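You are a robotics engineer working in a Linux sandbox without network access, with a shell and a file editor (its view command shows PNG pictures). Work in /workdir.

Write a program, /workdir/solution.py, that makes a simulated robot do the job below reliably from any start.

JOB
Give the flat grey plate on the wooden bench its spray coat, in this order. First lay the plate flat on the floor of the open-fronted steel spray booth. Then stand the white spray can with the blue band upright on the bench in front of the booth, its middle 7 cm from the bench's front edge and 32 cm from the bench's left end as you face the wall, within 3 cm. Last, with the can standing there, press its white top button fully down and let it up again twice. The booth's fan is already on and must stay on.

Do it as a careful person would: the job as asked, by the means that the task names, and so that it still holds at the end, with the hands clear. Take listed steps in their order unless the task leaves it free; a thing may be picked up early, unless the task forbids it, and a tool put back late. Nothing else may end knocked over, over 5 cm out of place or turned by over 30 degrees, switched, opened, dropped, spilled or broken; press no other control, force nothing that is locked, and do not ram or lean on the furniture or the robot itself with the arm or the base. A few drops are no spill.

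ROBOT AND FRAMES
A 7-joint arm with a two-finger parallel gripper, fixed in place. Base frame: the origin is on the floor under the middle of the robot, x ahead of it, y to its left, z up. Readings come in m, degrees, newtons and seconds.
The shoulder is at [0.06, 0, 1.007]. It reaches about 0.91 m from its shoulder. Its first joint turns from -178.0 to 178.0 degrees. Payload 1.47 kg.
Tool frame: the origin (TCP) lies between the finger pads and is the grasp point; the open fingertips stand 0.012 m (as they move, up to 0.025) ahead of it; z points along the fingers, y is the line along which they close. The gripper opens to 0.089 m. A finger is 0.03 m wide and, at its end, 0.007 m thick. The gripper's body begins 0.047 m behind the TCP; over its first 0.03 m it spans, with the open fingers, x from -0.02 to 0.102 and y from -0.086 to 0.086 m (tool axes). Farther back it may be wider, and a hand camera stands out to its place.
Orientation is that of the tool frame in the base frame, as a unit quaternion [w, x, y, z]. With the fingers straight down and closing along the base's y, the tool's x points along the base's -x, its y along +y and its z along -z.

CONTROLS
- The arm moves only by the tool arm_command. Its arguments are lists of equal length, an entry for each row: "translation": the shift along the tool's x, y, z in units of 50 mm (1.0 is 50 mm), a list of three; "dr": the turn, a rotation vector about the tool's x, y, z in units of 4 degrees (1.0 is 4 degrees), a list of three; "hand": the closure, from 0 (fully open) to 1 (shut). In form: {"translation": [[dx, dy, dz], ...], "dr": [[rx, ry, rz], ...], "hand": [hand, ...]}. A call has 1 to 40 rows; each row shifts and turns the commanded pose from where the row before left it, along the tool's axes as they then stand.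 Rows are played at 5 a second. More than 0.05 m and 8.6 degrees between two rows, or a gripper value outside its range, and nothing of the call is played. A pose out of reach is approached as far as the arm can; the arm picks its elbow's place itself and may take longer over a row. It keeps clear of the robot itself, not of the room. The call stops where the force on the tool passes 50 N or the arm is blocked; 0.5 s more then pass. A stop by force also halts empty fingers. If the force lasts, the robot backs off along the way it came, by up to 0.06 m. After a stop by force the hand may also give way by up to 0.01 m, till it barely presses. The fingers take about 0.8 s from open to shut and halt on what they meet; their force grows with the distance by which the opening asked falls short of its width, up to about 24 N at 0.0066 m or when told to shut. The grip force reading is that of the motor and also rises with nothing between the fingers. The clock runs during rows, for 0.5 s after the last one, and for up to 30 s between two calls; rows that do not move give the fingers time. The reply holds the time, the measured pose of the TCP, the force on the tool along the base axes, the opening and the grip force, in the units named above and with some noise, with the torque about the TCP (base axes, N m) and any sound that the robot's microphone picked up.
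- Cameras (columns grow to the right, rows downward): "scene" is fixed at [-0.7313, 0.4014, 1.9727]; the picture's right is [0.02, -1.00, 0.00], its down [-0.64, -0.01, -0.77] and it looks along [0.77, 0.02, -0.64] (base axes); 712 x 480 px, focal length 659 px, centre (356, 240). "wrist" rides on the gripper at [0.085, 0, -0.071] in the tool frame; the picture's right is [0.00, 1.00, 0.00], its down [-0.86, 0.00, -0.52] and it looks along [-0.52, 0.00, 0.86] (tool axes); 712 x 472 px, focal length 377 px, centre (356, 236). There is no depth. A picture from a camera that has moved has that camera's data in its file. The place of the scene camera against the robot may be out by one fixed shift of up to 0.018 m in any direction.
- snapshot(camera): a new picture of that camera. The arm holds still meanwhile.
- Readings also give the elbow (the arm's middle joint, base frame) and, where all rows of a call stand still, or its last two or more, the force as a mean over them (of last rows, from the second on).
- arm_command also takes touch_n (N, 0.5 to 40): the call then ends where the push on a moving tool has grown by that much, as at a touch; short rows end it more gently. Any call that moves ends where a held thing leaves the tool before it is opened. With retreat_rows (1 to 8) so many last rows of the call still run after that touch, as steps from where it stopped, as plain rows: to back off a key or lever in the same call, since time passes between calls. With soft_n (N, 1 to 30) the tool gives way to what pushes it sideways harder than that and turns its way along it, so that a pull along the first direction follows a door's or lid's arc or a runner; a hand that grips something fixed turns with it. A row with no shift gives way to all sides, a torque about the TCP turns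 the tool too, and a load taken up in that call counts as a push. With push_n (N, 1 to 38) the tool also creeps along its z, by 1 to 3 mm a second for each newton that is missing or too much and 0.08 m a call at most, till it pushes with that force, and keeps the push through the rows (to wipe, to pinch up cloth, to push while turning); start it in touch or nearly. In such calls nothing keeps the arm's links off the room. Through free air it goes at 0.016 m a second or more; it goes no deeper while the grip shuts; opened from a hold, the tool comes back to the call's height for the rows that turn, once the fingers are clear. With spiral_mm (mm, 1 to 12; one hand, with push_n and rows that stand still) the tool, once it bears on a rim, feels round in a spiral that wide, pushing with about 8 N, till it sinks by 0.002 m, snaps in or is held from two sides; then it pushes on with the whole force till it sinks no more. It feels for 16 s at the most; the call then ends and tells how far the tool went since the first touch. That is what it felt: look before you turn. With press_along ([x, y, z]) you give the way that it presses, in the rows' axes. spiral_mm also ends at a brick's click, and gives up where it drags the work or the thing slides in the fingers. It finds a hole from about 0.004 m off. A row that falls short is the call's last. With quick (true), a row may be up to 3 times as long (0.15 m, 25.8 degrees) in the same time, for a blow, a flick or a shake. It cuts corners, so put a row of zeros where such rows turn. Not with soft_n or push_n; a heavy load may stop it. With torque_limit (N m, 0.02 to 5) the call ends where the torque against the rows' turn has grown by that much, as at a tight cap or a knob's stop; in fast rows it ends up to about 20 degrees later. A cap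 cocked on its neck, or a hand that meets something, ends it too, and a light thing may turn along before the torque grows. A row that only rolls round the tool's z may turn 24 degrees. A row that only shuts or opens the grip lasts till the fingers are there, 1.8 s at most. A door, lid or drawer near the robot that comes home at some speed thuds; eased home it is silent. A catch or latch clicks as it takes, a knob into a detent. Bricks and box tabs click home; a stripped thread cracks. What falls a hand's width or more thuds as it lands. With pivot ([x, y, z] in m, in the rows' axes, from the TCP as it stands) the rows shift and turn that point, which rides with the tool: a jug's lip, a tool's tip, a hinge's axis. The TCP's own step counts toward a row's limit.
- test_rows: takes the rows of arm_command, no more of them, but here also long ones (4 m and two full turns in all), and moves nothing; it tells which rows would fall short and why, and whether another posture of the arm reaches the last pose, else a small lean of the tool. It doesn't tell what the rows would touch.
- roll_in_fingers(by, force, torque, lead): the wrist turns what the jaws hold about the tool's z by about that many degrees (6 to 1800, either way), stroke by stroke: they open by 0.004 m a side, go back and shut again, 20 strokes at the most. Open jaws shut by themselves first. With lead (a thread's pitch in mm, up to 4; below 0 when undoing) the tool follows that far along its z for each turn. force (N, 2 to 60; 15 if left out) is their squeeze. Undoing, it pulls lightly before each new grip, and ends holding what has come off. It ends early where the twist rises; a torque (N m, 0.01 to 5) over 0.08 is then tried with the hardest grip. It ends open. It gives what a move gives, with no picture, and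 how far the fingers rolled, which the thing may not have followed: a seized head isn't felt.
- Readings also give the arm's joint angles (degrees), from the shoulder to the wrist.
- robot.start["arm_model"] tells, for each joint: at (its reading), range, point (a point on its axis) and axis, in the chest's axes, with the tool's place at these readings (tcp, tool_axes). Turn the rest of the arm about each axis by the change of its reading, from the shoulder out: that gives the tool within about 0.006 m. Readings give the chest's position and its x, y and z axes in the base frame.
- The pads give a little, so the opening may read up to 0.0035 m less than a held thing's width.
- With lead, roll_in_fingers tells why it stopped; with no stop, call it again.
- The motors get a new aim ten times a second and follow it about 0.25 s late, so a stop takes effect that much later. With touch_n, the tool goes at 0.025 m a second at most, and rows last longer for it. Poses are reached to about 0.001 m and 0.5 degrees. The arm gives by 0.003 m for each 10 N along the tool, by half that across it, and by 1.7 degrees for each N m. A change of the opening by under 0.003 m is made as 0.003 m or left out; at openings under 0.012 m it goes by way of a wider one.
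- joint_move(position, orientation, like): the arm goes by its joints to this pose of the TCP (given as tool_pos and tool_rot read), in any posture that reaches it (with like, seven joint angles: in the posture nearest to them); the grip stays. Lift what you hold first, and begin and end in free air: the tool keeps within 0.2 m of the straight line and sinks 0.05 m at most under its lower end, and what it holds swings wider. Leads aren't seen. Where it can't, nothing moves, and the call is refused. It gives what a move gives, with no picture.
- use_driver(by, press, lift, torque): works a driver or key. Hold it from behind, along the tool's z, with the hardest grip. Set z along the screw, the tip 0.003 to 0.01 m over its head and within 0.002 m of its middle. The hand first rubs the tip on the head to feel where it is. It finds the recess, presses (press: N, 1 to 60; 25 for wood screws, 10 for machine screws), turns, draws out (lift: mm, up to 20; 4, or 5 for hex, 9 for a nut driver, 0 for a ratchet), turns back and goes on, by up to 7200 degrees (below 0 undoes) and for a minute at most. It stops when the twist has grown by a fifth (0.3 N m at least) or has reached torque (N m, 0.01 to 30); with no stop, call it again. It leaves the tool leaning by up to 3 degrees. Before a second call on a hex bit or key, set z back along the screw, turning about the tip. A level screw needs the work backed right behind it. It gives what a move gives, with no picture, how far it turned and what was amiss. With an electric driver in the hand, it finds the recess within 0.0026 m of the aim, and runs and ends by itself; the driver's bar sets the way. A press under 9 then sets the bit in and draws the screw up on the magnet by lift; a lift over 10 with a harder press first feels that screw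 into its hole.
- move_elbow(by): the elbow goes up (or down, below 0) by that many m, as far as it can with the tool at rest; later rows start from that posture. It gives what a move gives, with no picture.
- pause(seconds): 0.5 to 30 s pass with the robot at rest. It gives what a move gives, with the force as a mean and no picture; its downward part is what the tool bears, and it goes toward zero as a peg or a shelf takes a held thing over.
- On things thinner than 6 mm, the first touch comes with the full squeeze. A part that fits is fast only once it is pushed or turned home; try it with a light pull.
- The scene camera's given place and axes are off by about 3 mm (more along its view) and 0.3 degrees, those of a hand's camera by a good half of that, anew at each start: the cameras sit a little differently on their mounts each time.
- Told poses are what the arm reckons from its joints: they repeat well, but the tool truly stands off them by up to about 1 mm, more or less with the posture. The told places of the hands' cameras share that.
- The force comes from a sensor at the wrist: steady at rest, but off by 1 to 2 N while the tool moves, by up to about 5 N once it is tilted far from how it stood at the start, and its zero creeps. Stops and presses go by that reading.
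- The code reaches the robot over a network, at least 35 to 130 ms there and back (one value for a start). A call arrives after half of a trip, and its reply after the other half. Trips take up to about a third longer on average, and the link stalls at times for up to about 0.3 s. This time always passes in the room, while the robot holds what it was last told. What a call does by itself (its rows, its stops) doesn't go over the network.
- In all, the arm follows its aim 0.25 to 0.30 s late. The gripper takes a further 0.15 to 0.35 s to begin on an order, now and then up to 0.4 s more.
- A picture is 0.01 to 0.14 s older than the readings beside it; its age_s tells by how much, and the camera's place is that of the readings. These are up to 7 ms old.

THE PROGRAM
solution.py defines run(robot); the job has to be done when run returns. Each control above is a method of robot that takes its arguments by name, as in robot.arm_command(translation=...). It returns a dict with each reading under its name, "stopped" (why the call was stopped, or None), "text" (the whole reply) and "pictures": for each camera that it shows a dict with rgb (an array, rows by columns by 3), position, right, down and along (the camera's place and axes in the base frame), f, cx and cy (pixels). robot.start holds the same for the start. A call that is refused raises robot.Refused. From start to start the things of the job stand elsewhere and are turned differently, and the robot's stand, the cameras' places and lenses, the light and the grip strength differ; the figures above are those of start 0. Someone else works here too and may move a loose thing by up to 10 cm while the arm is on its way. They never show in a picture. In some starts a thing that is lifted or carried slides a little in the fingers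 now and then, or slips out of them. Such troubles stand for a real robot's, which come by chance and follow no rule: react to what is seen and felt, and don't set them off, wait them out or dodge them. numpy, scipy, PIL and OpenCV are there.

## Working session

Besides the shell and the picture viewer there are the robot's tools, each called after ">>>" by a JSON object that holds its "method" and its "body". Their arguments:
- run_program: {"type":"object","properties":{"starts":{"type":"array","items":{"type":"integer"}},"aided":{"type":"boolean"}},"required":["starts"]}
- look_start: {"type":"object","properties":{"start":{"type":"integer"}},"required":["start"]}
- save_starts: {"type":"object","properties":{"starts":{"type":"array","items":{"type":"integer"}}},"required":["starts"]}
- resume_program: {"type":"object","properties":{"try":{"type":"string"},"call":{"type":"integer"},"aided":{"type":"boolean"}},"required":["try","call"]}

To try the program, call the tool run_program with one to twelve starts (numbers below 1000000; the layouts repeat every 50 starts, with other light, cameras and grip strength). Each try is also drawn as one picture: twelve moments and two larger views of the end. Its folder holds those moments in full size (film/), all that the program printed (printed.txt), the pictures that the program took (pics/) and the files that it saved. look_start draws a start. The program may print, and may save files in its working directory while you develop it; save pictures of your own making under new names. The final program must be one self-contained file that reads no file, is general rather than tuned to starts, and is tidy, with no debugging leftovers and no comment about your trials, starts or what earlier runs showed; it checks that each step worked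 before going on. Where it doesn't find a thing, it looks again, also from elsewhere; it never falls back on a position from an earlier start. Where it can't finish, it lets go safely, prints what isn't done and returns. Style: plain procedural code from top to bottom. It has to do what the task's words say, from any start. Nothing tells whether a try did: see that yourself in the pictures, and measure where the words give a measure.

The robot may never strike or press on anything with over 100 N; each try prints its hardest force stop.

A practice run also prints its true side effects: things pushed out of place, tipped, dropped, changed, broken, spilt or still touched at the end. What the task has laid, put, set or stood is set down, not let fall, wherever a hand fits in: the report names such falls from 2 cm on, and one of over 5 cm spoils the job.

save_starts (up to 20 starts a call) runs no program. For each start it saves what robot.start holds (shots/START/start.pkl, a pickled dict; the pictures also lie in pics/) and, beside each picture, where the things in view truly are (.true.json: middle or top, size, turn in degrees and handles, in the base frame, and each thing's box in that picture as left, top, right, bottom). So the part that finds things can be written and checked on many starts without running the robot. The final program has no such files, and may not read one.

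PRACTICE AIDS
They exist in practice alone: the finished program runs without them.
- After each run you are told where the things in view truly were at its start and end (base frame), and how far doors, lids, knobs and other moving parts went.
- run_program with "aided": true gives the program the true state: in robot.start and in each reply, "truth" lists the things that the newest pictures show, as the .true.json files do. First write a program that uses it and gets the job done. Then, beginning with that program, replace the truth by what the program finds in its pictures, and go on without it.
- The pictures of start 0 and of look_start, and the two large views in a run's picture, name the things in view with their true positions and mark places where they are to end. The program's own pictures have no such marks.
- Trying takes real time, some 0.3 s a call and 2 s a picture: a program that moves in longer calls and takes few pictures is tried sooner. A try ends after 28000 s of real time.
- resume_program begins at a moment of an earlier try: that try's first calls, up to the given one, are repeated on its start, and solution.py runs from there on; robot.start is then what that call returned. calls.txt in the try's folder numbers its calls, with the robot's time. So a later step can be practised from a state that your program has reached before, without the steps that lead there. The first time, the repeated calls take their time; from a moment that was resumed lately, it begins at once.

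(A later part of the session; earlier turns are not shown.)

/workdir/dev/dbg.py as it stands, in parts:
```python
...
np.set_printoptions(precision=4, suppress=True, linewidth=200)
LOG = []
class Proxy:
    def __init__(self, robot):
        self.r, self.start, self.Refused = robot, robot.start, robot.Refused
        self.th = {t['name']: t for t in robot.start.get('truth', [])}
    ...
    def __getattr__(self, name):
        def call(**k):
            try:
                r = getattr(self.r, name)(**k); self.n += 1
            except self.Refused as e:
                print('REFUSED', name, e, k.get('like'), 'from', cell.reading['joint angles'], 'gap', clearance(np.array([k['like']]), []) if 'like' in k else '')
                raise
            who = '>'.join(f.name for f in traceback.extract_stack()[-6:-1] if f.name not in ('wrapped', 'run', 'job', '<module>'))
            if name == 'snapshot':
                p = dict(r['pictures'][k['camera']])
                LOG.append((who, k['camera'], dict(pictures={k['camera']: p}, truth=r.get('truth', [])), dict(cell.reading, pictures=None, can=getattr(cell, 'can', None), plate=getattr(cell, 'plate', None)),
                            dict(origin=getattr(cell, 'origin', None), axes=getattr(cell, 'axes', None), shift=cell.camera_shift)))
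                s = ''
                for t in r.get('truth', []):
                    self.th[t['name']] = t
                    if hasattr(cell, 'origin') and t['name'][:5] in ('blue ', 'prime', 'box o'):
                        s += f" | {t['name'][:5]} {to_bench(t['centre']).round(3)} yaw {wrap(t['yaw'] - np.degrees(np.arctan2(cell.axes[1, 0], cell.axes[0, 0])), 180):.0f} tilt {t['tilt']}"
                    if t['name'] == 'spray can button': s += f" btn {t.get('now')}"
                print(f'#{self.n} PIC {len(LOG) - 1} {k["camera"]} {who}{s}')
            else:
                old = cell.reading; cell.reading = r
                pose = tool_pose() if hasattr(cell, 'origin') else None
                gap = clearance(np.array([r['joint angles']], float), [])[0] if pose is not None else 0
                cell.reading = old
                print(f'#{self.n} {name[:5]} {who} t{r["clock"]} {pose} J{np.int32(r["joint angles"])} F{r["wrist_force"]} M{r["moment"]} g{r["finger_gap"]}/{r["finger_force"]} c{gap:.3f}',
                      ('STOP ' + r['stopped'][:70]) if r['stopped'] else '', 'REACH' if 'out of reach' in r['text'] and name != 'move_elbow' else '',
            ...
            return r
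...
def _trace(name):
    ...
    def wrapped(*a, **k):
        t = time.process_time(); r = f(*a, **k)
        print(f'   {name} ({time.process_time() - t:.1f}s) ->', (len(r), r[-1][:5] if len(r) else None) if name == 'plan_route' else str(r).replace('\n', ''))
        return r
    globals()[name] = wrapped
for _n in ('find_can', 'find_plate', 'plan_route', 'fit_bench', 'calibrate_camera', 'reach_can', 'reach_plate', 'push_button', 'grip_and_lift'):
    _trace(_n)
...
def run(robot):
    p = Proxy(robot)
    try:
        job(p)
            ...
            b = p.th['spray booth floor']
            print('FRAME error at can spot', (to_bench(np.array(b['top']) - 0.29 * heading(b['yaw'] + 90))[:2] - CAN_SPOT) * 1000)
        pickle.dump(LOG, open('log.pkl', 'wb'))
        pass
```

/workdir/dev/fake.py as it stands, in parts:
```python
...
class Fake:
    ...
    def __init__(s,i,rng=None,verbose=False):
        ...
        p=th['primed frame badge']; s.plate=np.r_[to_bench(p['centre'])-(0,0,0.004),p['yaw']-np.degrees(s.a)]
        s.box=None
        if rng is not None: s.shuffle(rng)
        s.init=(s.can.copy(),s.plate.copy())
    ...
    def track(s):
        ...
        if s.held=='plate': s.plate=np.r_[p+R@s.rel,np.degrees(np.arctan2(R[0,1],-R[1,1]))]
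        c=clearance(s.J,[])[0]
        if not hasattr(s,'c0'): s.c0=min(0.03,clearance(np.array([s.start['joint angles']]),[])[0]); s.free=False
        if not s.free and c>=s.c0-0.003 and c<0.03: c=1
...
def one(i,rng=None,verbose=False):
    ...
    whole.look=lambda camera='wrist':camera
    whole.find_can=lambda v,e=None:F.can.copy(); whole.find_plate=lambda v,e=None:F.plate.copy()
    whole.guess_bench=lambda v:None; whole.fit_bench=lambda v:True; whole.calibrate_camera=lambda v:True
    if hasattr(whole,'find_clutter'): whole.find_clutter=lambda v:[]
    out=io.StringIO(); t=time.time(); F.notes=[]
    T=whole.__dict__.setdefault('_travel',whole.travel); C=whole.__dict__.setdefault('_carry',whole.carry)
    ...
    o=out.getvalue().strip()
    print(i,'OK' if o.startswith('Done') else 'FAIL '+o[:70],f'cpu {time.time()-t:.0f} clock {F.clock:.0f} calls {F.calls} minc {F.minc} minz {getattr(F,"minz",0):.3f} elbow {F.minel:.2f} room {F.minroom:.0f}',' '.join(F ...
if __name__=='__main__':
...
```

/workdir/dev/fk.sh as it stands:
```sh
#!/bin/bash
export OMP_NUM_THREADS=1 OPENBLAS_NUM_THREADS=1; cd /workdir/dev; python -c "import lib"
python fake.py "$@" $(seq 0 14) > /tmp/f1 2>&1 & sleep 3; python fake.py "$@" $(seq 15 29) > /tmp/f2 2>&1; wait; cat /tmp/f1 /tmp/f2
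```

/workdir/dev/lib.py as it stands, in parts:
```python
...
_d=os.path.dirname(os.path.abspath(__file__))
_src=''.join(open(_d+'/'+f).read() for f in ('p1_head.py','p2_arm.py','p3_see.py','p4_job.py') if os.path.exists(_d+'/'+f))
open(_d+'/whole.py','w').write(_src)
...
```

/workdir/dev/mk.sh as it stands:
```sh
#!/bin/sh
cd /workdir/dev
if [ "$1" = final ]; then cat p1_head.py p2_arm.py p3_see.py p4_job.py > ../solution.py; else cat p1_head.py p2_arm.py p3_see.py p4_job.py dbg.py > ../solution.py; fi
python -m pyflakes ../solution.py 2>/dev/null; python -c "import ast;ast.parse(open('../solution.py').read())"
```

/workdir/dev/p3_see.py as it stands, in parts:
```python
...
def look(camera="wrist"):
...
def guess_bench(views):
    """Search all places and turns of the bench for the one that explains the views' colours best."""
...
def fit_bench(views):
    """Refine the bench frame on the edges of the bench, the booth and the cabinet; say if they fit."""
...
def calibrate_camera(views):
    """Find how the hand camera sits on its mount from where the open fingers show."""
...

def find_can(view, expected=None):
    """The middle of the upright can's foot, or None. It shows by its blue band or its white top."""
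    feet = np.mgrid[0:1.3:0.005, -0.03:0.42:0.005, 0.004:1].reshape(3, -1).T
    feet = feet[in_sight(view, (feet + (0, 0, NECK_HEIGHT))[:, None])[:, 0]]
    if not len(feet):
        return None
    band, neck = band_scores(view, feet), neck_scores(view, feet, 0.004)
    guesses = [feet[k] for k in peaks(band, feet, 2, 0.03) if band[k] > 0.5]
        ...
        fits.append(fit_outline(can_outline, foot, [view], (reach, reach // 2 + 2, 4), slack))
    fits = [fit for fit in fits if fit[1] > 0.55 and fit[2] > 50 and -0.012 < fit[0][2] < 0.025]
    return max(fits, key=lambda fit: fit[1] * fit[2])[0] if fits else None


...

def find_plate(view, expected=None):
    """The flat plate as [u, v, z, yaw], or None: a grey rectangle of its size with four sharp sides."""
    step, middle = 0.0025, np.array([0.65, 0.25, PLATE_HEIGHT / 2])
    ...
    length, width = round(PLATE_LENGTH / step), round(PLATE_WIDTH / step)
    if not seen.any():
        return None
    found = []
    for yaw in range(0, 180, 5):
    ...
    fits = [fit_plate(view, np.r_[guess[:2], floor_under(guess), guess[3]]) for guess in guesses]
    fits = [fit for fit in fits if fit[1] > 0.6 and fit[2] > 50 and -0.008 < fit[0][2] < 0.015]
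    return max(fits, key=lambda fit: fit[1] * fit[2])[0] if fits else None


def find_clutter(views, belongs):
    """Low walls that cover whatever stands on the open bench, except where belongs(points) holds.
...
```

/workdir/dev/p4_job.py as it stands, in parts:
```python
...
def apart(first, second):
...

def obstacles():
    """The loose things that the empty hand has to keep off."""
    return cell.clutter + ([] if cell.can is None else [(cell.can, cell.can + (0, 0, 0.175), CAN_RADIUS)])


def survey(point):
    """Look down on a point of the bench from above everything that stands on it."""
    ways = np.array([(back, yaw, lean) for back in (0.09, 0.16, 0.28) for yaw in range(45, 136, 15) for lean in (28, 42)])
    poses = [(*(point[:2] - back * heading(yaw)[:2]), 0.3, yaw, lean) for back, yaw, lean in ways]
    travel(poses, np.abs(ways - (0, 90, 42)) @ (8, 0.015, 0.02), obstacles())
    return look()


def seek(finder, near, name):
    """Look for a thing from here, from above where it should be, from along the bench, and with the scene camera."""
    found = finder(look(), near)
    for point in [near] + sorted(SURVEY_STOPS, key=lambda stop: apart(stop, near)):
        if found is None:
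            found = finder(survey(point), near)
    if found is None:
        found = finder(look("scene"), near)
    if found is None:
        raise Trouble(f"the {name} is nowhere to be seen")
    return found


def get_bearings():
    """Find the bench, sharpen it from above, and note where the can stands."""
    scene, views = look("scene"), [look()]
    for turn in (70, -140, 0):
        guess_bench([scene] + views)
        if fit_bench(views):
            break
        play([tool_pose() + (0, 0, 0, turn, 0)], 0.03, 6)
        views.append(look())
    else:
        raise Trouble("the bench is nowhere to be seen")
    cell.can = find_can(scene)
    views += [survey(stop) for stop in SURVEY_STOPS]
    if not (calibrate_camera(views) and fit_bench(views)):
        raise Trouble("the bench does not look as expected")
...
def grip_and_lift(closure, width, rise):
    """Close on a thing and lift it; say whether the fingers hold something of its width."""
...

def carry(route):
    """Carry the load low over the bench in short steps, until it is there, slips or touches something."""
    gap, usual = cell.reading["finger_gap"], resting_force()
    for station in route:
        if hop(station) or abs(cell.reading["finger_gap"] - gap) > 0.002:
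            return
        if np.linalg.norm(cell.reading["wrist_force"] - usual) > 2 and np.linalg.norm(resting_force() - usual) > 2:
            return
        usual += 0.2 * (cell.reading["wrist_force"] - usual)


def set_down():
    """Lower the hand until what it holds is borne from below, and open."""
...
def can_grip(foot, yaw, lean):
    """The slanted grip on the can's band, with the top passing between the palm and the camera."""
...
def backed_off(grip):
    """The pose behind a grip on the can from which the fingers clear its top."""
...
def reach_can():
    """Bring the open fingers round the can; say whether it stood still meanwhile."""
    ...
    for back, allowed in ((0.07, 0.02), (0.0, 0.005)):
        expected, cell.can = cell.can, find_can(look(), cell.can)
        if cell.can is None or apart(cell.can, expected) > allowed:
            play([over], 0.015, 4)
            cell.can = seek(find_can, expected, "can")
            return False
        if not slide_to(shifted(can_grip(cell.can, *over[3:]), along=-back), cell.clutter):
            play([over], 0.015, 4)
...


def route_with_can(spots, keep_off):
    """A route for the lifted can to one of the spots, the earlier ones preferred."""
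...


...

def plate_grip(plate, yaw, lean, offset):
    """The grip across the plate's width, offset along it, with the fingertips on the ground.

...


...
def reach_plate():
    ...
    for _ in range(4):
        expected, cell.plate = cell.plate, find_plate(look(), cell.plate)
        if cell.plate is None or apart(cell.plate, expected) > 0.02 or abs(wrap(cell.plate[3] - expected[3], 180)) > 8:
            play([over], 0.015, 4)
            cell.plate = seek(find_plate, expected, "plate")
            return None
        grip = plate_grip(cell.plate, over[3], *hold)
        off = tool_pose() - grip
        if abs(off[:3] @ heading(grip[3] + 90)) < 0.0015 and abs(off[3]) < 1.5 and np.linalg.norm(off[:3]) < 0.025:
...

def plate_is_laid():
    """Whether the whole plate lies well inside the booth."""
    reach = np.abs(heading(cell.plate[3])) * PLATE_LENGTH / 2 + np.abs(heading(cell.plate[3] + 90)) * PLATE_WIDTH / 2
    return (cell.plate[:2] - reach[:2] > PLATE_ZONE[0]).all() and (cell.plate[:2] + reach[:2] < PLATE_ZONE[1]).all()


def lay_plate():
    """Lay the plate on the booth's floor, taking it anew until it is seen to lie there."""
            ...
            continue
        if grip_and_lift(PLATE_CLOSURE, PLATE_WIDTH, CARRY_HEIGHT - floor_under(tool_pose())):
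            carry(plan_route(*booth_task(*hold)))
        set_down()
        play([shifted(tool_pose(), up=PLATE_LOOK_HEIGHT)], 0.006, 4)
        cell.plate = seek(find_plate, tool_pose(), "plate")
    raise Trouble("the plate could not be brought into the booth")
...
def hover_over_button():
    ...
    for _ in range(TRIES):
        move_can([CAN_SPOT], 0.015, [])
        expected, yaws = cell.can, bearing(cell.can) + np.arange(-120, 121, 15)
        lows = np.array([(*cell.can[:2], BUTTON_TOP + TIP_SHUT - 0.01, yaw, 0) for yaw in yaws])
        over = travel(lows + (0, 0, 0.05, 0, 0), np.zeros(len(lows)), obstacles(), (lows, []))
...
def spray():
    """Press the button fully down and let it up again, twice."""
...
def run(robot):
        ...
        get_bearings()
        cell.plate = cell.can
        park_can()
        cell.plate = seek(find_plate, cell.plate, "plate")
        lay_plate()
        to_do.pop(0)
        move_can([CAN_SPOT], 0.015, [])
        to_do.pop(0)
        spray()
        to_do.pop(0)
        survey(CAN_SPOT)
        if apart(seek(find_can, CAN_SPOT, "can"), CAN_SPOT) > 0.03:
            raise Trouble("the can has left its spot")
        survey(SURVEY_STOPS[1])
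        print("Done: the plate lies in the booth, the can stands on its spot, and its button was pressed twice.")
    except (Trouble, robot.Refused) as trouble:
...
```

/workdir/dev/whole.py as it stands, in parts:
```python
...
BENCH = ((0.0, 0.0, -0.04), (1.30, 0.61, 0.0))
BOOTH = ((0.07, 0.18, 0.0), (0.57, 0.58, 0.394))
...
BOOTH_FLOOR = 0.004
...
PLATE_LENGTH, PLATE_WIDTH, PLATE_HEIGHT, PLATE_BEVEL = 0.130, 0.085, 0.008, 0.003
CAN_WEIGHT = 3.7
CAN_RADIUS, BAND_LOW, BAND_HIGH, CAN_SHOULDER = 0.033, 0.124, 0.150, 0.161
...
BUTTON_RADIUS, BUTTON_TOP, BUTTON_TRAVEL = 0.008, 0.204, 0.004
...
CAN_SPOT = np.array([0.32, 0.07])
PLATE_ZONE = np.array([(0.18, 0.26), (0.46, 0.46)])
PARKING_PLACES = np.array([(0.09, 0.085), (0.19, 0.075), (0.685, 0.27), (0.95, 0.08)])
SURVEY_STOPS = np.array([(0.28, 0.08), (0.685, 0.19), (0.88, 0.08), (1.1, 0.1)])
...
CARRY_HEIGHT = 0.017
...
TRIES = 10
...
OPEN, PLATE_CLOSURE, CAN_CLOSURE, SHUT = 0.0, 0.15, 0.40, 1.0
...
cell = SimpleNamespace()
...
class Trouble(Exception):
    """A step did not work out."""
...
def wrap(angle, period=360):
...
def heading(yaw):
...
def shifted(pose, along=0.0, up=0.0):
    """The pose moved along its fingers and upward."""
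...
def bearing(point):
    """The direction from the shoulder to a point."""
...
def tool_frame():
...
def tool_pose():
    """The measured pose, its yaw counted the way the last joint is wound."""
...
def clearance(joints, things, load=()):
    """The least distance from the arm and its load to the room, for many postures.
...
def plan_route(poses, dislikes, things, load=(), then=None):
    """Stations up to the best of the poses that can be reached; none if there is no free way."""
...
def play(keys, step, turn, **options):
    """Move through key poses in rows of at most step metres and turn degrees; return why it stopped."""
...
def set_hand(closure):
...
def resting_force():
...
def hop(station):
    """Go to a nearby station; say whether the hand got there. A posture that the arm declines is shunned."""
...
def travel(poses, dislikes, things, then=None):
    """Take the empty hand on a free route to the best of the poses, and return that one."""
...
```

```bash
cd /workdir/dev; python - <<'E'
def sub(f,a,b):
    s=open(f).read(); assert s.count(a)==1,(f,a,s.count(a)); open(f,'w').write(s.replace(a,b))
S,J='p3_see.py','p4_job.py'
sub(S,'''def find_can(view, expected=None):
    """The middle of the upright can's foot, or None. It shows by its blue band or its white top."""''','''def can_fits(view, expected):
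    """Good fits for the middle of the upright can's foot. It shows by its blue band or its white top."""''')
sub(S,'''    if not len(feet):
        return None
''','''    if not len(feet):
        return []
''')
sub(S,'''    fits = [fit for fit in fits if fit[1] > 0.55 and fit[2] > 50 and -0.012 < fit[0][2] < 0.025]
    return max(fits, key=lambda fit: fit[1] * fit[2])[0] if fits else None
''','''    return [fit for fit in fits if fit[1] > 0.55 and fit[2] > 50 and -0.012 < fit[0][2] < 0.025]


def floor_under(point):
    inside = BOOTH[0][0] < point[0] < BOOTH[1][0] and point[1] > BOOTH[0][1] - 0.02
    return BOOTH_FLOOR if inside else 0.0


def plate_bounds(plate):
    """The least and the greatest u and v of the plate."""
    reach = np.abs(heading(plate[3])) * PLATE_LENGTH / 2 + np.abs(heading(plate[3] + 90)) * PLATE_WIDTH / 2
    return plate[:2] - reach[:2], plate[:2] + reach[:2]


def against_booth_wall(plate):
    """Whether an outline runs along a wall inside the booth, where the floor's own edges pass for a plate's."""
    low, high = plate_bounds(plate)
    return floor_under(plate) and min(low[0] - BOOTH[0][0], BOOTH[1][0] - high[0]) < 0.02
''')
sub(S,'''def find_plate(view, expected=None):
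    """The flat plate as [u, v, z, yaw], or None: a grey rectangle of its size with four sharp sides."""''','''def plate_fits(view, expected):
    """Good fits for the flat plate as [u, v, z, yaw]: a grey rectangle of its size with four sharp sides."""''')
sub(S,'''    if not seen.any():
        return None
''','''    if not seen.any():
        return []
''')
sub(S,'''    fits = [fit for fit in fits if fit[1] > 0.6 and fit[2] > 50 and -0.008 < fit[0][2] < 0.015]
    return max(fits, key=lambda fit: fit[1] * fit[2])[0] if fits else None
''','''    return [(plate, share, count) for plate, share, count in fits
            if share > 0.6 and count > 50 and abs(plate[2] - floor_under(plate)) < 0.009 and not against_booth_wall(plate)]


def find(fits_in, views, expected=None):
    """The place of the best fit in any of the views, or None."""
    fits = [fit for view in views for fit in fits_in(view, expected)]
    return max(fits, key=lambda fit: fit[1] * fit[2])[0] if fits else None
''')
s=open(J).read()
i=s.index('def obstacles():'); j=s.index('def carry(route):')
s=s[:i]+'''def obstacles():
    """The loose things that the empty hand has to keep off; until the can is found, it may stand anywhere."""
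    if cell.can is None:
        return [(BENCH[0], (*BENCH[1][:2], BUTTON_TOP + PLATE_HEIGHT), 0.0)]
    return cell.clutter + [(cell.can, cell.can + (0, 0, 0.175), CAN_RADIUS)]


def survey(point):
    """Look down on a point of the bench from above everything that stands on it."""
    ways = np.array([(back, yaw, lean) for back in (0.04, 0.09, 0.16, 0.28) for yaw in range(45, 136, 15) for lean in (28, 42)])
    poses = [(*(point[:2] - back * heading(yaw)[:2]), 0.3, yaw, lean) for back, yaw, lean in ways]
    travel(poses, np.abs(ways - (0.07, 90, 42)) @ (8, 0.015, 0.02), obstacles())
    return look()


def seek(fits_in, expected, name):
    """Look for a thing from here, from above where it should be, from along the bench, and with the scene camera."""
    found = find(fits_in, [look()], expected)
    for point in [expected] + sorted(SURVEY_STOPS, key=lambda stop: apart(stop, expected)):
        if found is None:
            found = find(fits_in, [survey(point)], expected)
    if found is None:
        found = find(fits_in, [look("scene")], expected)
    if found is None:
        raise Trouble(f"the {name} is nowhere to be seen")
    return found


def find_bench():
    """Find the bench from where the hand stands; if need be, draw it in and turn its camera. Return the views."""
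    scene, views = look("scene"), [look()]
    turn = 60 * np.sign(cell.reading["joint angles"][6])
    for _ in range(3):
        guess_bench([scene] + views)
        if fit_bench(views):
            return scene, views
        pose = tool_pose()
        pose[:2] = (cell.shoulder + 0.24 * heading(bearing(pose)))[:2]
        play([pose, pose + (0, 0, 0, turn, 0)], 0.03, 6)
        views.append(look())
    raise Trouble("the bench is nowhere to be seen")


def get_bearings():
    """Find the bench, sharpen it from above, and note the can and what else stands about."""
    scene, first_views = find_bench()
    views = [survey(stop) for stop in SURVEY_STOPS]
    if not (calibrate_camera(first_views + views) and fit_bench(first_views + views)):
        raise Trouble("the bench does not look as expected")
    can = find(can_fits, views)
    if can is None:
        glimpse = find(can_fits, first_views + [scene])
        can = seek(can_fits, SURVEY_STOPS[0] + (0.2, 0) if glimpse is None else glimpse, "can")
    cell.can = can
    cell.clutter = find_clutter(views, lambda points: np.linalg.norm(points[..., :2] - can[:2], axis=-1) < 0.125)


def take_stock(plate_place):
    """With the can taken off, find the plate near its place and note anew what stands round it."""
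    views = [survey(stop) for stop in SURVEY_STOPS]
    can, plate = find(can_fits, views, cell.can), find(plate_fits, views)
    cell.can = cell.can if can is None else can
    cell.plate = seek(plate_fits, np.r_[plate_place[:3], 0], "plate") if plate is None else plate

    def belongs(points):
        local = (points - cell.plate[:3]) @ np.array([heading(cell.plate[3]), heading(cell.plate[3] + 90)]).T
        on_plate = (np.abs(local) < (PLATE_LENGTH / 2 + 0.012, PLATE_WIDTH / 2 + 0.012)).all(-1)
        return on_plate | (np.linalg.norm(points[..., :2] - cell.can[:2], axis=-1) < 0.1)

    cell.clutter = find_clutter(views, belongs)


# ---------------------------------------------------------------- carrying

def holds(width):
    return abs(cell.reading["finger_gap"] - width) < 0.004


def lift(width, rise):
    """Lift what is gripped; say whether the fingers hold something of that width throughout."""
    return holds(width) and not play([shifted(tool_pose(), up=rise)], 0.004, 4) and holds(width)


'''+s[j:]
open(J,'w').write(s)
sub(J,'''    """Carry the load low over the bench in short steps, until it is there, slips or touches something."""
    gap, usual = cell.reading["finger_gap"], resting_force()
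    for station in route:
        if hop(station) or abs(cell.reading["finger_gap"] - gap) > 0.002:
            return
        if np.linalg.norm(cell.reading["wrist_force"] - usual) > 2 and np.linalg.norm(resting_force() - usual) > 2:
            return
        usual += 0.2 * (cell.reading["wrist_force"] - usual)
''','''    """Carry the load low over the bench in short steps; say whether it got there without a slip or a touch."""
    gap, usual = cell.reading["finger_gap"], resting_force()
    for station in route:
        if not hop(station) or abs(cell.reading["finger_gap"] - gap) > 0.002:
            return False
        if np.linalg.norm(cell.reading["wrist_force"] - usual) > 2 and np.linalg.norm(resting_force() - usual) > 2:
            return False
        usual += 0.2 * (cell.reading["wrist_force"] - usual)
    return True
''')
sub(J,'''        expected, cell.can = cell.can, find_can(look(), cell.can)
        if cell.can is None or apart(cell.can, expected) > allowed:
            play([over], 0.015, 4)
            cell.can = seek(find_can, expected, "can")
            return False
''','''        seen = find(can_fits, [look()], cell.can)
        if seen is None or apart(seen, cell.can) > allowed:
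            play([over], 0.015, 4)
            cell.can = seek(can_fits, cell.can, "can")
            return False
        cell.can = seen
''')
s=open(J).read()
i=s.index('def route_with_can('); j=s.index('def plate_grip(')
s=s[:i]+'''def under_held_can():
    return np.r_[shifted(tool_pose(), along=0.009)[:2], 0]


def route_with_can(spots, keep_off):
    """A level route for the lifted can to one of the spots, the earlier ones preferred."""
    place, axes = tool_frame()
    load = [(7, (under_held_can() + (0, 0, height) - place) @ axes, CAN_RADIUS) for height in (0.045, 0.1, 0.16)]
    turns = np.arange(-120, 121, 15)
    poses = np.array([can_grip(np.r_[spot, 0], bearing(spot) + turn, tool_pose()[4]) for spot in spots for turn in turns])
    then = [backed_off(pose) for pose in poses], cell.clutter
    poses[:, 2] = place[2]
    return plan_route(poses, 1.5 * np.repeat(range(len(spots)), len(turns)), cell.clutter + keep_off, load, then)


def carry_can(spots, keep_off):
    """Grip the can and carry it. If it slides down it is lifted once more, so as not to be left on the plate's edge."""
    unloaded, rise = resting_force()[2], CARRY_HEIGHT - np.clip(cell.can[2], 0, PLATE_HEIGHT)
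    set_hand(CAN_CLOSURE)
    for _ in range(2):
        if not lift(2 * CAN_RADIUS, rise):
            return
        if unloaded - resting_force()[2] > 0.6 * CAN_WEIGHT and carry(route_with_can(spots, keep_off)):
            return


def move_can(spots, tolerance, keep_off=()):
    """Stand the can on one of the spots, taking it anew until it is seen to stand there."""
    for tries_left in range(TRIES, -1, -1):
        if min(apart(cell.can, spot) for spot in spots) < tolerance:
            return
        if not (tries_left and reach_can()):
            continue
        carry_can(spots, list(keep_off))
        set_down()
        cell.can = under_held_can()
        play([backed_off(tool_pose())], 0.015, 4)
        cell.can = seek(can_fits, cell.can, "can")
    raise Trouble("the can could not be brought to its place")


def park_can():
    """Take the can well away from the plate and its way into the booth, without passing over its own spot."""
    spots = [spot for spot in PARKING_PLACES if apart(spot, cell.can) > 0.27 and (spot[0] < 0.8 or cell.can[0] < spot[0])]
    own_spot = [(np.r_[CAN_SPOT, 0], np.r_[CAN_SPOT, 0.05], 0.005)] if apart(cell.can, CAN_SPOT) > 0.05 else []
    move_can(spots, 0.05, own_spot)


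# ---------------------------------------------------------------- the plate

'''+s[j:]
open(J,'w').write(s)
sub(J,'''        expected, cell.plate = cell.plate, find_plate(look(), cell.plate)
        if cell.plate is None or apart(cell.plate, expected) > 0.02 or abs(wrap(cell.plate[3] - expected[3], 180)) > 8:
            play([over], 0.015, 4)
            cell.plate = seek(find_plate, expected, "plate")
            return None
        grip = plate_grip(cell.plate, over[3], *hold)
''','''        seen = find(plate_fits, [look()], cell.plate)
        if seen is None or apart(seen, cell.plate) > 0.02 or abs(wrap(seen[3] - cell.plate[3], 180)) > 8:
            play([over], 0.015, 4)
            cell.plate = seek(plate_fits, cell.plate, "plate")
            return None
        cell.plate, grip = seen, plate_grip(seen, over[3], *hold)
''')
sub(J,'''    reach = np.abs(heading(cell.plate[3])) * PLATE_LENGTH / 2 + np.abs(heading(cell.plate[3] + 90)) * PLATE_WIDTH / 2
    return (cell.plate[:2] - reach[:2] > PLATE_ZONE[0]).all() and (cell.plate[:2] + reach[:2] < PLATE_ZONE[1]).all()
''','''    low, high = plate_bounds(cell.plate)
    return (low > PLATE_ZONE[0]).all() and (high < PLATE_ZONE[1]).all()
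''')
sub(J,'''        if grip_and_lift(PLATE_CLOSURE, PLATE_WIDTH, CARRY_HEIGHT - floor_under(tool_pose())):
''','''        set_hand(PLATE_CLOSURE)
        if lift(PLATE_WIDTH, CARRY_HEIGHT - floor_under(tool_pose())):
''')
sub(J,'seek(find_plate, tool_pose(), "plate")','seek(plate_fits, tool_pose(), "plate")')
sub(J,'''        move_can([CAN_SPOT], 0.015, [])
        expected, yaws = cell.can, bearing(cell.can) + np.arange(-120, 121, 15)
''','''        move_can([CAN_SPOT], 0.015)
        yaws = bearing(cell.can) + np.arange(-120, 121, 15)
''')
sub(J,'cell.can = seek(find_can, expected, "can")','cell.can = seek(can_fits, cell.can, "can")')
sub(J,'''        cell.plate = cell.can
        park_can()
        cell.plate = seek(find_plate, cell.plate, "plate")
        lay_plate()
        to_do.pop(0)
        move_can([CAN_SPOT], 0.015, [])
        to_do.pop(0)
        spray()
        to_do.pop(0)
        survey(CAN_SPOT)
        if apart(seek(find_can, CAN_SPOT, "can"), CAN_SPOT) > 0.03:
            raise Trouble("the can has left its spot")
        survey(SURVEY_STOPS[1])
''','''        plate_place = cell.can
        park_can()
        take_stock(plate_place)
        lay_plate()
        to_do.pop(0)
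        move_can([CAN_SPOT], 0.015)
        to_do.pop(0)
        spray()
        to_do.pop(0)
        cell.can = seek(can_fits, cell.can, "can")
        move_can([CAN_SPOT], 0.022)
        survey(SURVEY_STOPS[1] - (0, 0.1))
''')
# dev tools
sub('dbg.py',"for _n in ('find_can', 'find_plate', 'plan_route', 'fit_bench', 'calibrate_camera', 'reach_can', 'reach_plate', 'push_button', 'grip_and_lift'):",
 "for _n in ('can_fits', 'plate_fits', 'find_clutter', 'plan_route', 'fit_bench', 'calibrate_camera', 'reach_can', 'reach_plate', 'push_button', 'lift', 'carry'):")
sub('dbg.py',"if name == 'plan_route' else str(r).replace('\\n', ''))","if name == 'plan_route' else (len(r), np.min([c[0] for c in r], 0), np.max([c[1] for c in r], 0)) if name == 'find_clutter' and r else [f'{x[0]} {x[1]:.2f} {x[2]}' for x in r] if name.endswith('fits') else str(r).replace('\\n', ''))")
sub('dbg.py',"        pickle.dump(LOG, open('log.pkl', 'wb'))\n        pass\n","        pickle.dump(LOG, open('log.pkl', 'wb'))\n")
sub('fake.py',"    whole.find_can=lambda v,e=None:F.can.copy(); whole.find_plate=lambda v,e=None:F.plate.copy()\n","    whole.can_fits=lambda v,e:[(F.can.copy(),1,99)]; whole.plate_fits=lambda v,e:[(F.plate.copy(),1,99)]\n")
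sub('fake.py',"    if hasattr(whole,'find_clutter'): whole.find_clutter=lambda v:[]\n","    whole.find_clutter=lambda v,b:F.clutter\n")
sub('fake.py',"        s.box=None\n","""        s.clutter=[]
        B={0:(1.023,0.117),7:(1.122,0.119),15:(1.11,0.119),11:(1.077,0.122),25:(1.162,0.183),4:(1.161,0.085),21:(1.088,0.12),16:(1.109,0.12)}.get(i)
        if B and rng is None:
            G=np.stack(np.meshgrid(np.arange(0.9,1.27,0.006),np.arange(0.01,0.45,0.006),[0]),-1)[:,:,0]
            M=(np.abs((G-(*B,0))@np.array([heading(-20),heading(70)]).T)<(0.038,0.016)).all(-1)
            s.clutter=[(g[m][0],g[m][-1]+(0,0,0.099),0.006) for g,m in zip(G,M) if m.any()]
""")
sub('fake.py',"        c=clearance(s.J,[])[0]\n","        c=clearance(s.J,s.clutter)[0]; s.minj2=min(getattr(s,'minj2',0),s.J[0,1])\n")
sub('fake.py',"room {F.minroom:.0f}',' '.join(F.notes[3:-2])","room {F.minroom:.0f} j2 {F.minj2:.0f}',' '.join(n for n in F.notes if n[:6]!='survey' or os.environ.get('SV'))")
E
sed -n '/^def hover_over_button/,$p' p4_job.py; SV=1 ./fk.sh | cut -c1-420
```

```text
def hover_over_button():
    """Hold the fingers straight over the button of the can, once that is seen to stand on its spot."""
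    for _ in range(TRIES):
        move_can([CAN_SPOT], 0.015)
        yaws = bearing(cell.can) + np.arange(-120, 121, 15)
        lows = np.array([(*cell.can[:2], BUTTON_TOP + TIP_SHUT - 0.01, yaw, 0) for yaw in yaws])
        over = travel(lows + (0, 0, 0.05, 0, 0), np.zeros(len(lows)), obstacles(), (lows, []))
        cell.can = seek(can_fits, cell.can, "can")
        if apart(cell.can, tool_pose()) < 0.006 and apart(cell.can, CAN_SPOT) < 0.02:
            return np.r_[cell.can[:2], over[2:]]
    raise Trouble("the can does not stay on its spot")


def push_button(over):
    """Push the button down step by step until it sinks no more, and let it up; say if it went all the way."""
    top = BUTTON_TOP + TIP_SHUT
    above = np.r_[over[:2], top + 0.004, over[3:]]
    for _ in range(2):
        play([above], 0.01, 4)
    unloaded, depths = resting_force()[2], [top - tool_pose()[2]] * 2
    for _ in range(18):
        cell.reading = cell.robot.arm_command(translation=[[0, 0, 0.05], [0, 0, 0], [0, 0, 0]],
                                              dr=[[0, 0, 0]] * 3, hand=[SHUT] * 3)
        depths.append(top - tool_pose()[2])
        push = cell.reading["wrist_force"][2] - unloaded
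        down = 0.7 * BUTTON_TRAVEL < depths[-1] < 2.5 * BUTTON_TRAVEL and push > 12
        if down and depths[-1] - depths[-3] < 0.0004:
            break
        if push > 41 or depths[-1] > 2.5 * BUTTON_TRAVEL or cell.reading["stopped"]:
            break
    play([shifted(tool_pose(), up=0.0025 * len(depths))], 0.005, 4)
    return down


def spray():
    """Press the button fully down and let it up again, twice."""
    presses = 0
    for _ in range(4):
        over = hover_over_button()
        set_hand(SHUT)
        while presses < 2 and push_button(over):
            presses += 1
        play([over], 0.01, 4)
        set_hand(OPEN)
        if presses == 2:
            return
    raise Trouble(f"the button went fully down {presses} times only")


# ---------------------------------------------------------------- the job

def let_go():
    """Set down whatever is held and draw the hand back."""
    if cell.hand in (PLATE_CLOSURE, CAN_CLOSURE):
        set_down()
    if hasattr(cell, "origin"):
        slide_to(shifted(tool_pose(), along=-0.08), [])


def run(robot):
    cell.robot, cell.reading, cell.hand = robot, robot.start, OPEN
    cell.camera_shift, cell.can, cell.clutter, cell.refused = np.zeros(3), None, [], []
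    to_do = ["lay the plate in the booth", "stand the can on its spot", "press the button twice"]
    try:
        get_bearings()
        plate_place = cell.can
        park_can()
        take_stock(plate_place)
        lay_plate()
        to_do.pop(0)
        move_can([CAN_SPOT], 0.015)
        to_do.pop(0)
        spray()
        to_do.pop(0)
        cell.can = seek(can_fits, cell.can, "can")
        move_can([CAN_SPOT], 0.022)
        survey(SURVEY_STOPS[1] - (0, 0.1))
        print("Done: the plate lies in the booth, the can stands on its spot, and its button was pressed twice.")
    except (Trouble, robot.Refused) as trouble:
        let_go()
        print(f"Stopped because {trouble}. Not done: {'; '.join(to_do) or 'the final check'}.")
0 OK cpu 5 clock 154 calls 158 minc (0.023, 'spray>hover_over_button>tr>travel>hop') minz 0.015 elbow 0.16 room 15 j2 -61 survey(105,42) survey(90,42) survey(90,42) survey(90,42) reach_can(138,35) ->160@0.1 survey(90,28) survey(90,42) survey(90,42) survey(90,42) reach_pla(133,10) ->114@0.3 reach_can(160,35) ->159@0.3 hover_ove(159,0) survey(90,42)
1 OK cpu 6 clock 212 calls 216 minc (0.021, 'run>lay_plate>ca>carry>hop') minz 0.015 elbow 0.16 room 15 j2 -66 survey(135,42) survey(90,42) survey(90,42) survey(90,42) reach_can(83,35) ->163@0.1 survey(135,42) survey(90,42) survey(90,42) survey(90,42) reach_pla(-99,-10) ->220@0.3 reach_can(163,35) ->164@0.3 hover_ove(164,0) survey(120,42)
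2 OK cpu 5 clock 167 calls 170 minc (0.024, 'run>survey>tr>travel>hop') minz 0.014 elbow 0.14 room 11 j2 -71 survey(90,28) survey(90,42) survey(75,42) survey(45,42) reach_can(59,35) ->162@0.1 survey(90,28) survey(90,42) survey(75,42) survey(45,42) reach_pla(50,10) ->70@0.3 reach_can(162,48) ->158@0.3 hover_ove(158,0) survey(90,42)
3 OK cpu 6 clock 218 calls 222 minc (0.014, 'run>lay_plate>ca>carry>hop') minz 0.015 elbow 0.17 room 14 j2 -64 survey(120,42) survey(90,42) survey(90,42) survey(90,42) reach_can(94,35) ->161@0.1 survey(120,42) survey(90,42) survey(90,42) survey(90,42) reach_pla(-95,-10) ->246@0.3 reach_can(161,35) ->158@0.3 hover_ove(158,0) survey(105,42)
4 OK cpu 7 clock 205 calls 209 minc (0.009, '<module>>one>run>lay_plate') minz 0.015 elbow 0.18 room 16 j2 -63 survey(135,28) survey(90,42) survey(90,42) survey(45,42) reach_can(58,35) ->145@0.1 survey(75,28) survey(90,42) survey(90,42) survey(45,42) reach_pla(66,0) ->108@0.3 reach_can(115,35) ->23@0.3 hover_ove(23,0) survey(90,42)
5 OK cpu 5 clock 166 calls 170 minc (0.023, 'run>lay_plate>ca>carry>hop') minz 0.015 elbow 0.15 room 19 j2 -52 survey(105,42) survey(90,42) survey(90,42) survey(90,42) reach_can(82,35) ->81@0.1 survey(90,42) survey(90,42) survey(90,42) survey(90,42) reach_pla(144,20) ->142@0.3 reach_can(156,35) ->156@0.3 hover_ove(156,0) survey(90,42)
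6 OK cpu 5 clock 198 calls 202 minc (0.021, 'move_can>carry_can>ca>carry>hop') minz 0.015 elbow 0.15 room 12 j2 -70 survey(90,42) survey(90,42) survey(90,42) survey(90,42) reach_can(120,35) ->118@0.1 survey(90,42) survey(90,42) survey(90,42) survey(90,42) reach_pla(109,-10) ->233@0.3 reach_can(118,35) ->86@0.3 hover_ove(26,0) survey(75,28)
7 OK cpu 5 clock 202 calls 206 minc (0.022, '<module>>one>run>lay_plate>lift') minz 0.014 elbow 0.16 room 15 j2 -67 survey(105,42) survey(90,42) survey(90,42) survey(75,42) reach_can(74,35) ->124@0.1 survey(90,42) survey(90,42) survey(90,42) survey(75,42) reach_pla(-67,-10) ->-44@0.3 reach_can(169,35) ->163@0.3 hover_ove(163,0) survey(90,42)
8 OK cpu 5 clock 211 calls 215 minc (0.017, 'lay_plate>reach_plate>tr>travel>hop') minz 0.014 elbow 0.17 room 9 j2 -60 survey(90,42) survey(90,42) survey(90,42) survey(90,42) reach_can(85,35) ->84@0.1 survey(90,42) survey(90,42) survey(90,42) survey(90,42) reach_pla(150,-10) ->216@0.3 reach_can(174,35) ->171@0.3 hover_ove(171,0) survey(105,42)
9 OK cpu 7 clock 210 calls 214 minc (0.019, 'move_can>carry_can>ca>carry>hop') minz 0.015 elbow 0.14 room 15 j2 -51 survey(90,42) survey(90,42) survey(90,42) survey(90,42) reach_can(86,35) ->114@0.1 survey(90,42) survey(90,42) survey(90,42) survey(90,42) reach_pla(155,-10) ->153@0.3 reach_can(174,35) ->169@0.3 hover_ove(169,0) survey(105,42)
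10 OK cpu 5 clock 173 calls 177 minc (0.026, 'move_can>reach_can>tr>travel>hop') minz 0.015 elbow 0.14 room 17 j2 -63 survey(90,42) survey(90,42) survey(90,42) survey(90,42) reach_can(85,35) ->80@0.1 survey(90,42) survey(90,42) survey(90,42) survey(90,42) reach_pla(170,0) ->167@0.3 reach_can(170,35) ->165@0.3 hover_ove(165,0) survey(90,42)
11 OK cpu 6 clock 196 calls 200 minc (0.021, 'take_stock>survey>tr>travel>hop') minz 0.015 elbow 0.15 room 11 j2 -69 survey(90,42) survey(90,42) survey(90,42) survey(75,42) reach_can(69,35) ->154@0.1 survey(90,42) survey(90,42) survey(90,42) survey(75,42) reach_pla(135,20) ->103@0.3 reach_can(169,35) ->175@0.3 hover_ove(160,0) survey(90,42)
12 OK cpu 5 clock 183 calls 187 minc (0.022, 'run>survey>tr>travel>hop') minz 0.015 elbow 0.20 room 14 j2 -57 survey(90,28) survey(90,42) survey(90,42) survey(45,42) reach_can(67,35) ->83@0.1 survey(75,42) survey(90,42) survey(90,42) survey(45,42) reach_pla(23,10) ->109@0.3 reach_can(143,35) ->158@0.3 hover_ove(158,0) survey(90,42)
13 OK cpu 5 clock 187 calls 191 minc (0.024, 'take_stock>survey>tr>travel>hop') minz 0.015 elbow 0.15 room 5 j2 -70 survey(120,42) survey(90,42) survey(90,42) survey(90,42) reach_can(90,35) ->161@0.1 survey(120,42) survey(90,42) survey(90,42) survey(90,42) reach_pla(239,-20) ->246@0.3 reach_can(161,35) ->158@0.3 hover_ove(158,0) survey(105,42)
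14 OK cpu 5 clock 170 calls 173 minc (0.02, 'run>park_can>move_can>reach_can>slide_to') minz 0.015 elbow 0.17 room 13 j2 -51 survey(105,42) survey(90,42) survey(90,42) survey(90,42) reach_can(137,48) ->175@0.1 survey(105,42) survey(90,42) survey(90,42) survey(90,42) reach_pla(87,10) ->84@0.3 reach_can(160,35) ->159@0.3 hover_ove(159,0) survey(105,42)
15 OK cpu 7 clock 206 calls 210 minc (0.022, 'take_stock>survey>tr>travel>hop') minz 0.015 elbow 0.16 room 9 j2 -68 survey(90,42) survey(90,42) survey(90,42) survey(75,42) reach_can(70,35) ->169@0.1 survey(90,42) survey(90,42) survey(90,42) survey(75,42) reach_pla(166,20) ->103@0.3 reach_can(169,35) ->175@0.3 hover_ove(175,0) survey(90,42)
16 OK cpu 8 clock 184 calls 188 minc (0.021, 'run>lay_plate>ca>carry>hop') minz 0.015 elbow 0.17 room 13 j2 -55 survey(90,28) survey(90,42) survey(90,42) survey(90,42) reach_can(110,35) ->100@0.1 survey(105,42) survey(90,42) survey(90,42) survey(90,42) reach_pla(68,10) ->69@0.3 reach_can(160,35) ->159@0.3 hover_ove(159,0) survey(105,42)
17 OK cpu 7 clock 166 calls 170 minc (0.023, 'run>survey>tr>travel>hop') minz 0.015 elbow 0.14 room 13 j2 -51 survey(90,42) survey(90,42) survey(90,42) survey(90,42) reach_can(124,35) ->93@0.1 survey(90,42) survey(90,42) survey(90,42) survey(90,42) reach_pla(60,10) ->109@0.3 reach_can(168,35) ->166@0.3 hover_ove(166,0) survey(90,42)
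18 OK cpu 5 clock 156 calls 160 minc (0.026, 'run>lay_plate>ca>carry>hop') minz 0.015 elbow 0.19 room 18 j2 -55 survey(105,42) survey(90,42) survey(90,42) survey(90,42) reach_can(135,35) ->160@0.1 survey(105,42) survey(90,42) survey(90,42) survey(90,42) reach_pla(163,10) ->114@0.3 reach_can(160,35) ->159@0.3 hover_ove(159,0) survey(105,42)
19 OK cpu 5 clock 183 calls 186 minc (0.025, 'get_bearings>survey>tr>travel>hop') minz 0.015 elbow 0.14 room 11 j2 -71 survey(120,42) survey(90,42) survey(90,42) survey(90,42) reach_can(20,48) ->170@0.2 survey(135,42) survey(90,42) survey(90,42) survey(90,42) reach_pla(-8,-10) ->216@0.3 reach_can(170,35) ->173@0.3 hover_ove(173,0) survey(105,42)
20 OK cpu 5 clock 189 calls 193 minc (0.026, 'get_bearings>survey>tr>travel>hop') minz 0.015 elbow 0.16 room 19 j2 -66 survey(90,28) survey(90,42) survey(90,42) survey(45,42) reach_can(41,35) ->78@0.1 survey(90,28) survey(90,42) survey(90,42) survey(45,42) reach_pla(-12,10) ->75@0.3 reach_can(108,35) ->46@0.3 hover_ove(31,0) survey(90,42)
21 OK cpu 6 clock 217 calls 220 minc (0.018, 'run>lay_plate>ca>carry>hop') minz 0.014 elbow 0.14 room 4 j2 -72 survey(90,42) survey(90,42) survey(90,42) survey(75,42) reach_can(79,48) ->169@0.1 survey(90,42) survey(90,42) survey(90,42) survey(75,42) reach_pla(4,-20) ->238@0.3 reach_can(169,35) ->175@0.3 hover_ove(175,0) survey(90,42)
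22 OK cpu 5 clock 194 calls 198 minc (0.021, 'lay_plate>reach_plate>tr>travel>hop') minz 0.015 elbow 0.12 room 5 j2 -71 survey(120,42) survey(90,42) survey(90,42) survey(90,42) reach_can(131,35) ->160@0.1 survey(120,42) survey(90,42) survey(90,42) survey(90,42) reach_pla(169,-10) ->279@0.3 reach_can(160,35) ->159@0.3 hover_ove(159,0) survey(90,28)
23 OK cpu 6 clock 151 calls 155 minc (0.021, 'run>survey>tr>travel>hop') minz 0.015 elbow 0.14 room 22 j2 -56 survey(90,42) survey(90,42) survey(90,42) survey(90,42) reach_can(164,35) ->174@0.1 survey(90,42) survey(90,42) survey(90,42) survey(90,42) reach_pla(208,0) ->231@0.3 reach_can(174,35) ->171@0.3 hover_ove(171,0) survey(105,42)
24 OK cpu 8 clock 202 calls 206 minc (0.022, 'take_stock>survey>tr>travel>hop') minz 0.014 elbow 0.17 room 5 j2 -65 survey(90,42) survey(90,42) survey(90,42) survey(75,42) reach_can(67,35) ->169@0.1 survey(90,42) survey(90,42) survey(90,42) survey(75,42) reach_pla(124,20) ->103@0.3 reach_can(139,35) ->175@0.3 hover_ove(175,0) survey(90,42)
25 OK cpu 5 clock 202 calls 206 minc (0.02, '<module>>one>run>spray') minz 0.015 elbow 0.15 room 7 j2 -68 survey(120,42) survey(90,42) survey(90,42) survey(45,42) reach_can(43,35) ->91@0.7 survey(135,42) survey(90,42) survey(90,42) survey(45,42) reach_pla(-7,20) ->50@0.3 reach_can(91,35) ->145@0.3 hover_ove(175,0) survey(90,42)
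26 OK cpu 5 clock 168 calls 171 minc (0.026, 'run>survey>tr>travel>hop') minz 0.015 elbow 0.20 room 16 j2 -56 survey(90,42) survey(90,42) survey(90,42) survey(75,42) reach_can(137,48) ->167@0.1 survey(90,42) survey(90,42) survey(90,42) survey(75,42) reach_pla(84,10) ->91@0.3 reach_can(107,35) ->102@0.3 hover_ove(147,0) survey(90,42)
27 OK cpu 5 clock 206 calls 210 minc (0.021, 'run>lay_plate>ca>carry>hop') minz 0.015 elbow 0.16 room 17 j2 -60 survey(120,42) survey(90,42) survey(90,42) survey(90,42) reach_can(89,35) ->172@0.1 survey(105,42) survey(90,42) survey(90,42) survey(90,42) reach_pla(-95,-10) ->215@0.3 reach_can(172,35) ->169@0.3 hover_ove(169,0) survey(90,42)
28 OK cpu 5 clock 168 calls 172 minc (0.026, 'spray>hover_over_button>tr>travel>hop') minz 0.014 elbow 0.21 room 6 j2 -54 survey(90,42) survey(90,42) survey(90,42) survey(60,42) reach_can(124,35) ->116@0.1 survey(90,42) survey(90,42) survey(90,42) survey(60,42) reach_pla(72,20) ->67@0.3 reach_can(116,35) ->149@0.3 hover_ove(149,0) survey(90,42)
29 OK cpu 6 clock 206 calls 210 minc (0.02, 'get_bearings>survey>tr>travel>hop') minz 0.015 elbow 0.17 room 8 j2 -64 survey(90,42) survey(90,42) survey(90,42) survey(75,42) reach_can(80,35) ->169@0.1 survey(90,42) survey(90,42) survey(90,42) survey(75,42) reach_pla(-117,-20) ->-62@0.3 reach_can(169,35) ->175@0.3 hover_ove(175,0) survey(90,42)
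```

```bash
cd /workdir/dev; python - <<'E'
s=open('dbg.py').read()
s=s.replace("LOG = []\n","LOG = []\n_f = open('log.txt', 'w')\ndef say(*a): print(*a, file=_f, flush=True)\n")
s=s.replace("print('REFUSED'","say('REFUSED'").replace("print(f'#{self.n}","say(f'#{self.n}").replace("print(f'   {name}","say(f'   {name}").replace("print('FRAME","say('FRAME")
open('dbg.py','w').write(s)
E
cat > summ.py <<'E'
"""short account of runs: python summ.py 010"""
import sys,glob,re,numpy as np
for d in sorted(sum([glob.glob(f'/workdir/runs/{a}*') for a in sys.argv[1:]],[]),key=lambda d:(d[14:17],int(d.split('start')[1]))):
    try: T=open(d+'/log.txt').read()
    except OSError: continue
    c=lambda p:len(re.findall(p,T))
    clock=re.findall(r' t([\d.]+) ',T)[-1]; gaps=[float(x) for x in re.findall(r' c(-?[\d.]+) ',T)[3:]]
    P=lambda name:[np.array(x.split(),float) for x in re.findall(name+r' \[([^\]]*)\]',T)]
    pl,cn,bx=P('prime'),P('blue '),P('box o')
    flips=sum(int(j.split()[5])<0 for j in re.findall(r' J\[([^\]]*)\]',T))
    print(d[14:],open(d+'/printed.txt').read().strip().split('\n')[-1][:60 if 'Done' not in open(d+'/printed.txt').read() else 4],f't{clock} pics {c("PIC")} ref {c("REFUSED")} flip {flips} carryF {c("carry .* False")} liftF {c("lift .* False")} lifts {c("   lift ")} canF {c("reach_can .* False")} plF {c("reach_plate .* None")} btn {c("push_button .* True")}/{c("push_button .* False")} noroute {c("(0, None)")} seeksurv {c("seek>survey>look")} reach {c("REACH")} minc {min(gaps):.3f}',
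          '|',pl[2][:2] if len(pl)>2 else '',bx[-1][:2] if bx else '','->',pl[-1] if pl else '',cn[-1] if cn else '')
E
./mk.sh; wc -l ../solution.py
```

```text
1210 ../solution.py
```

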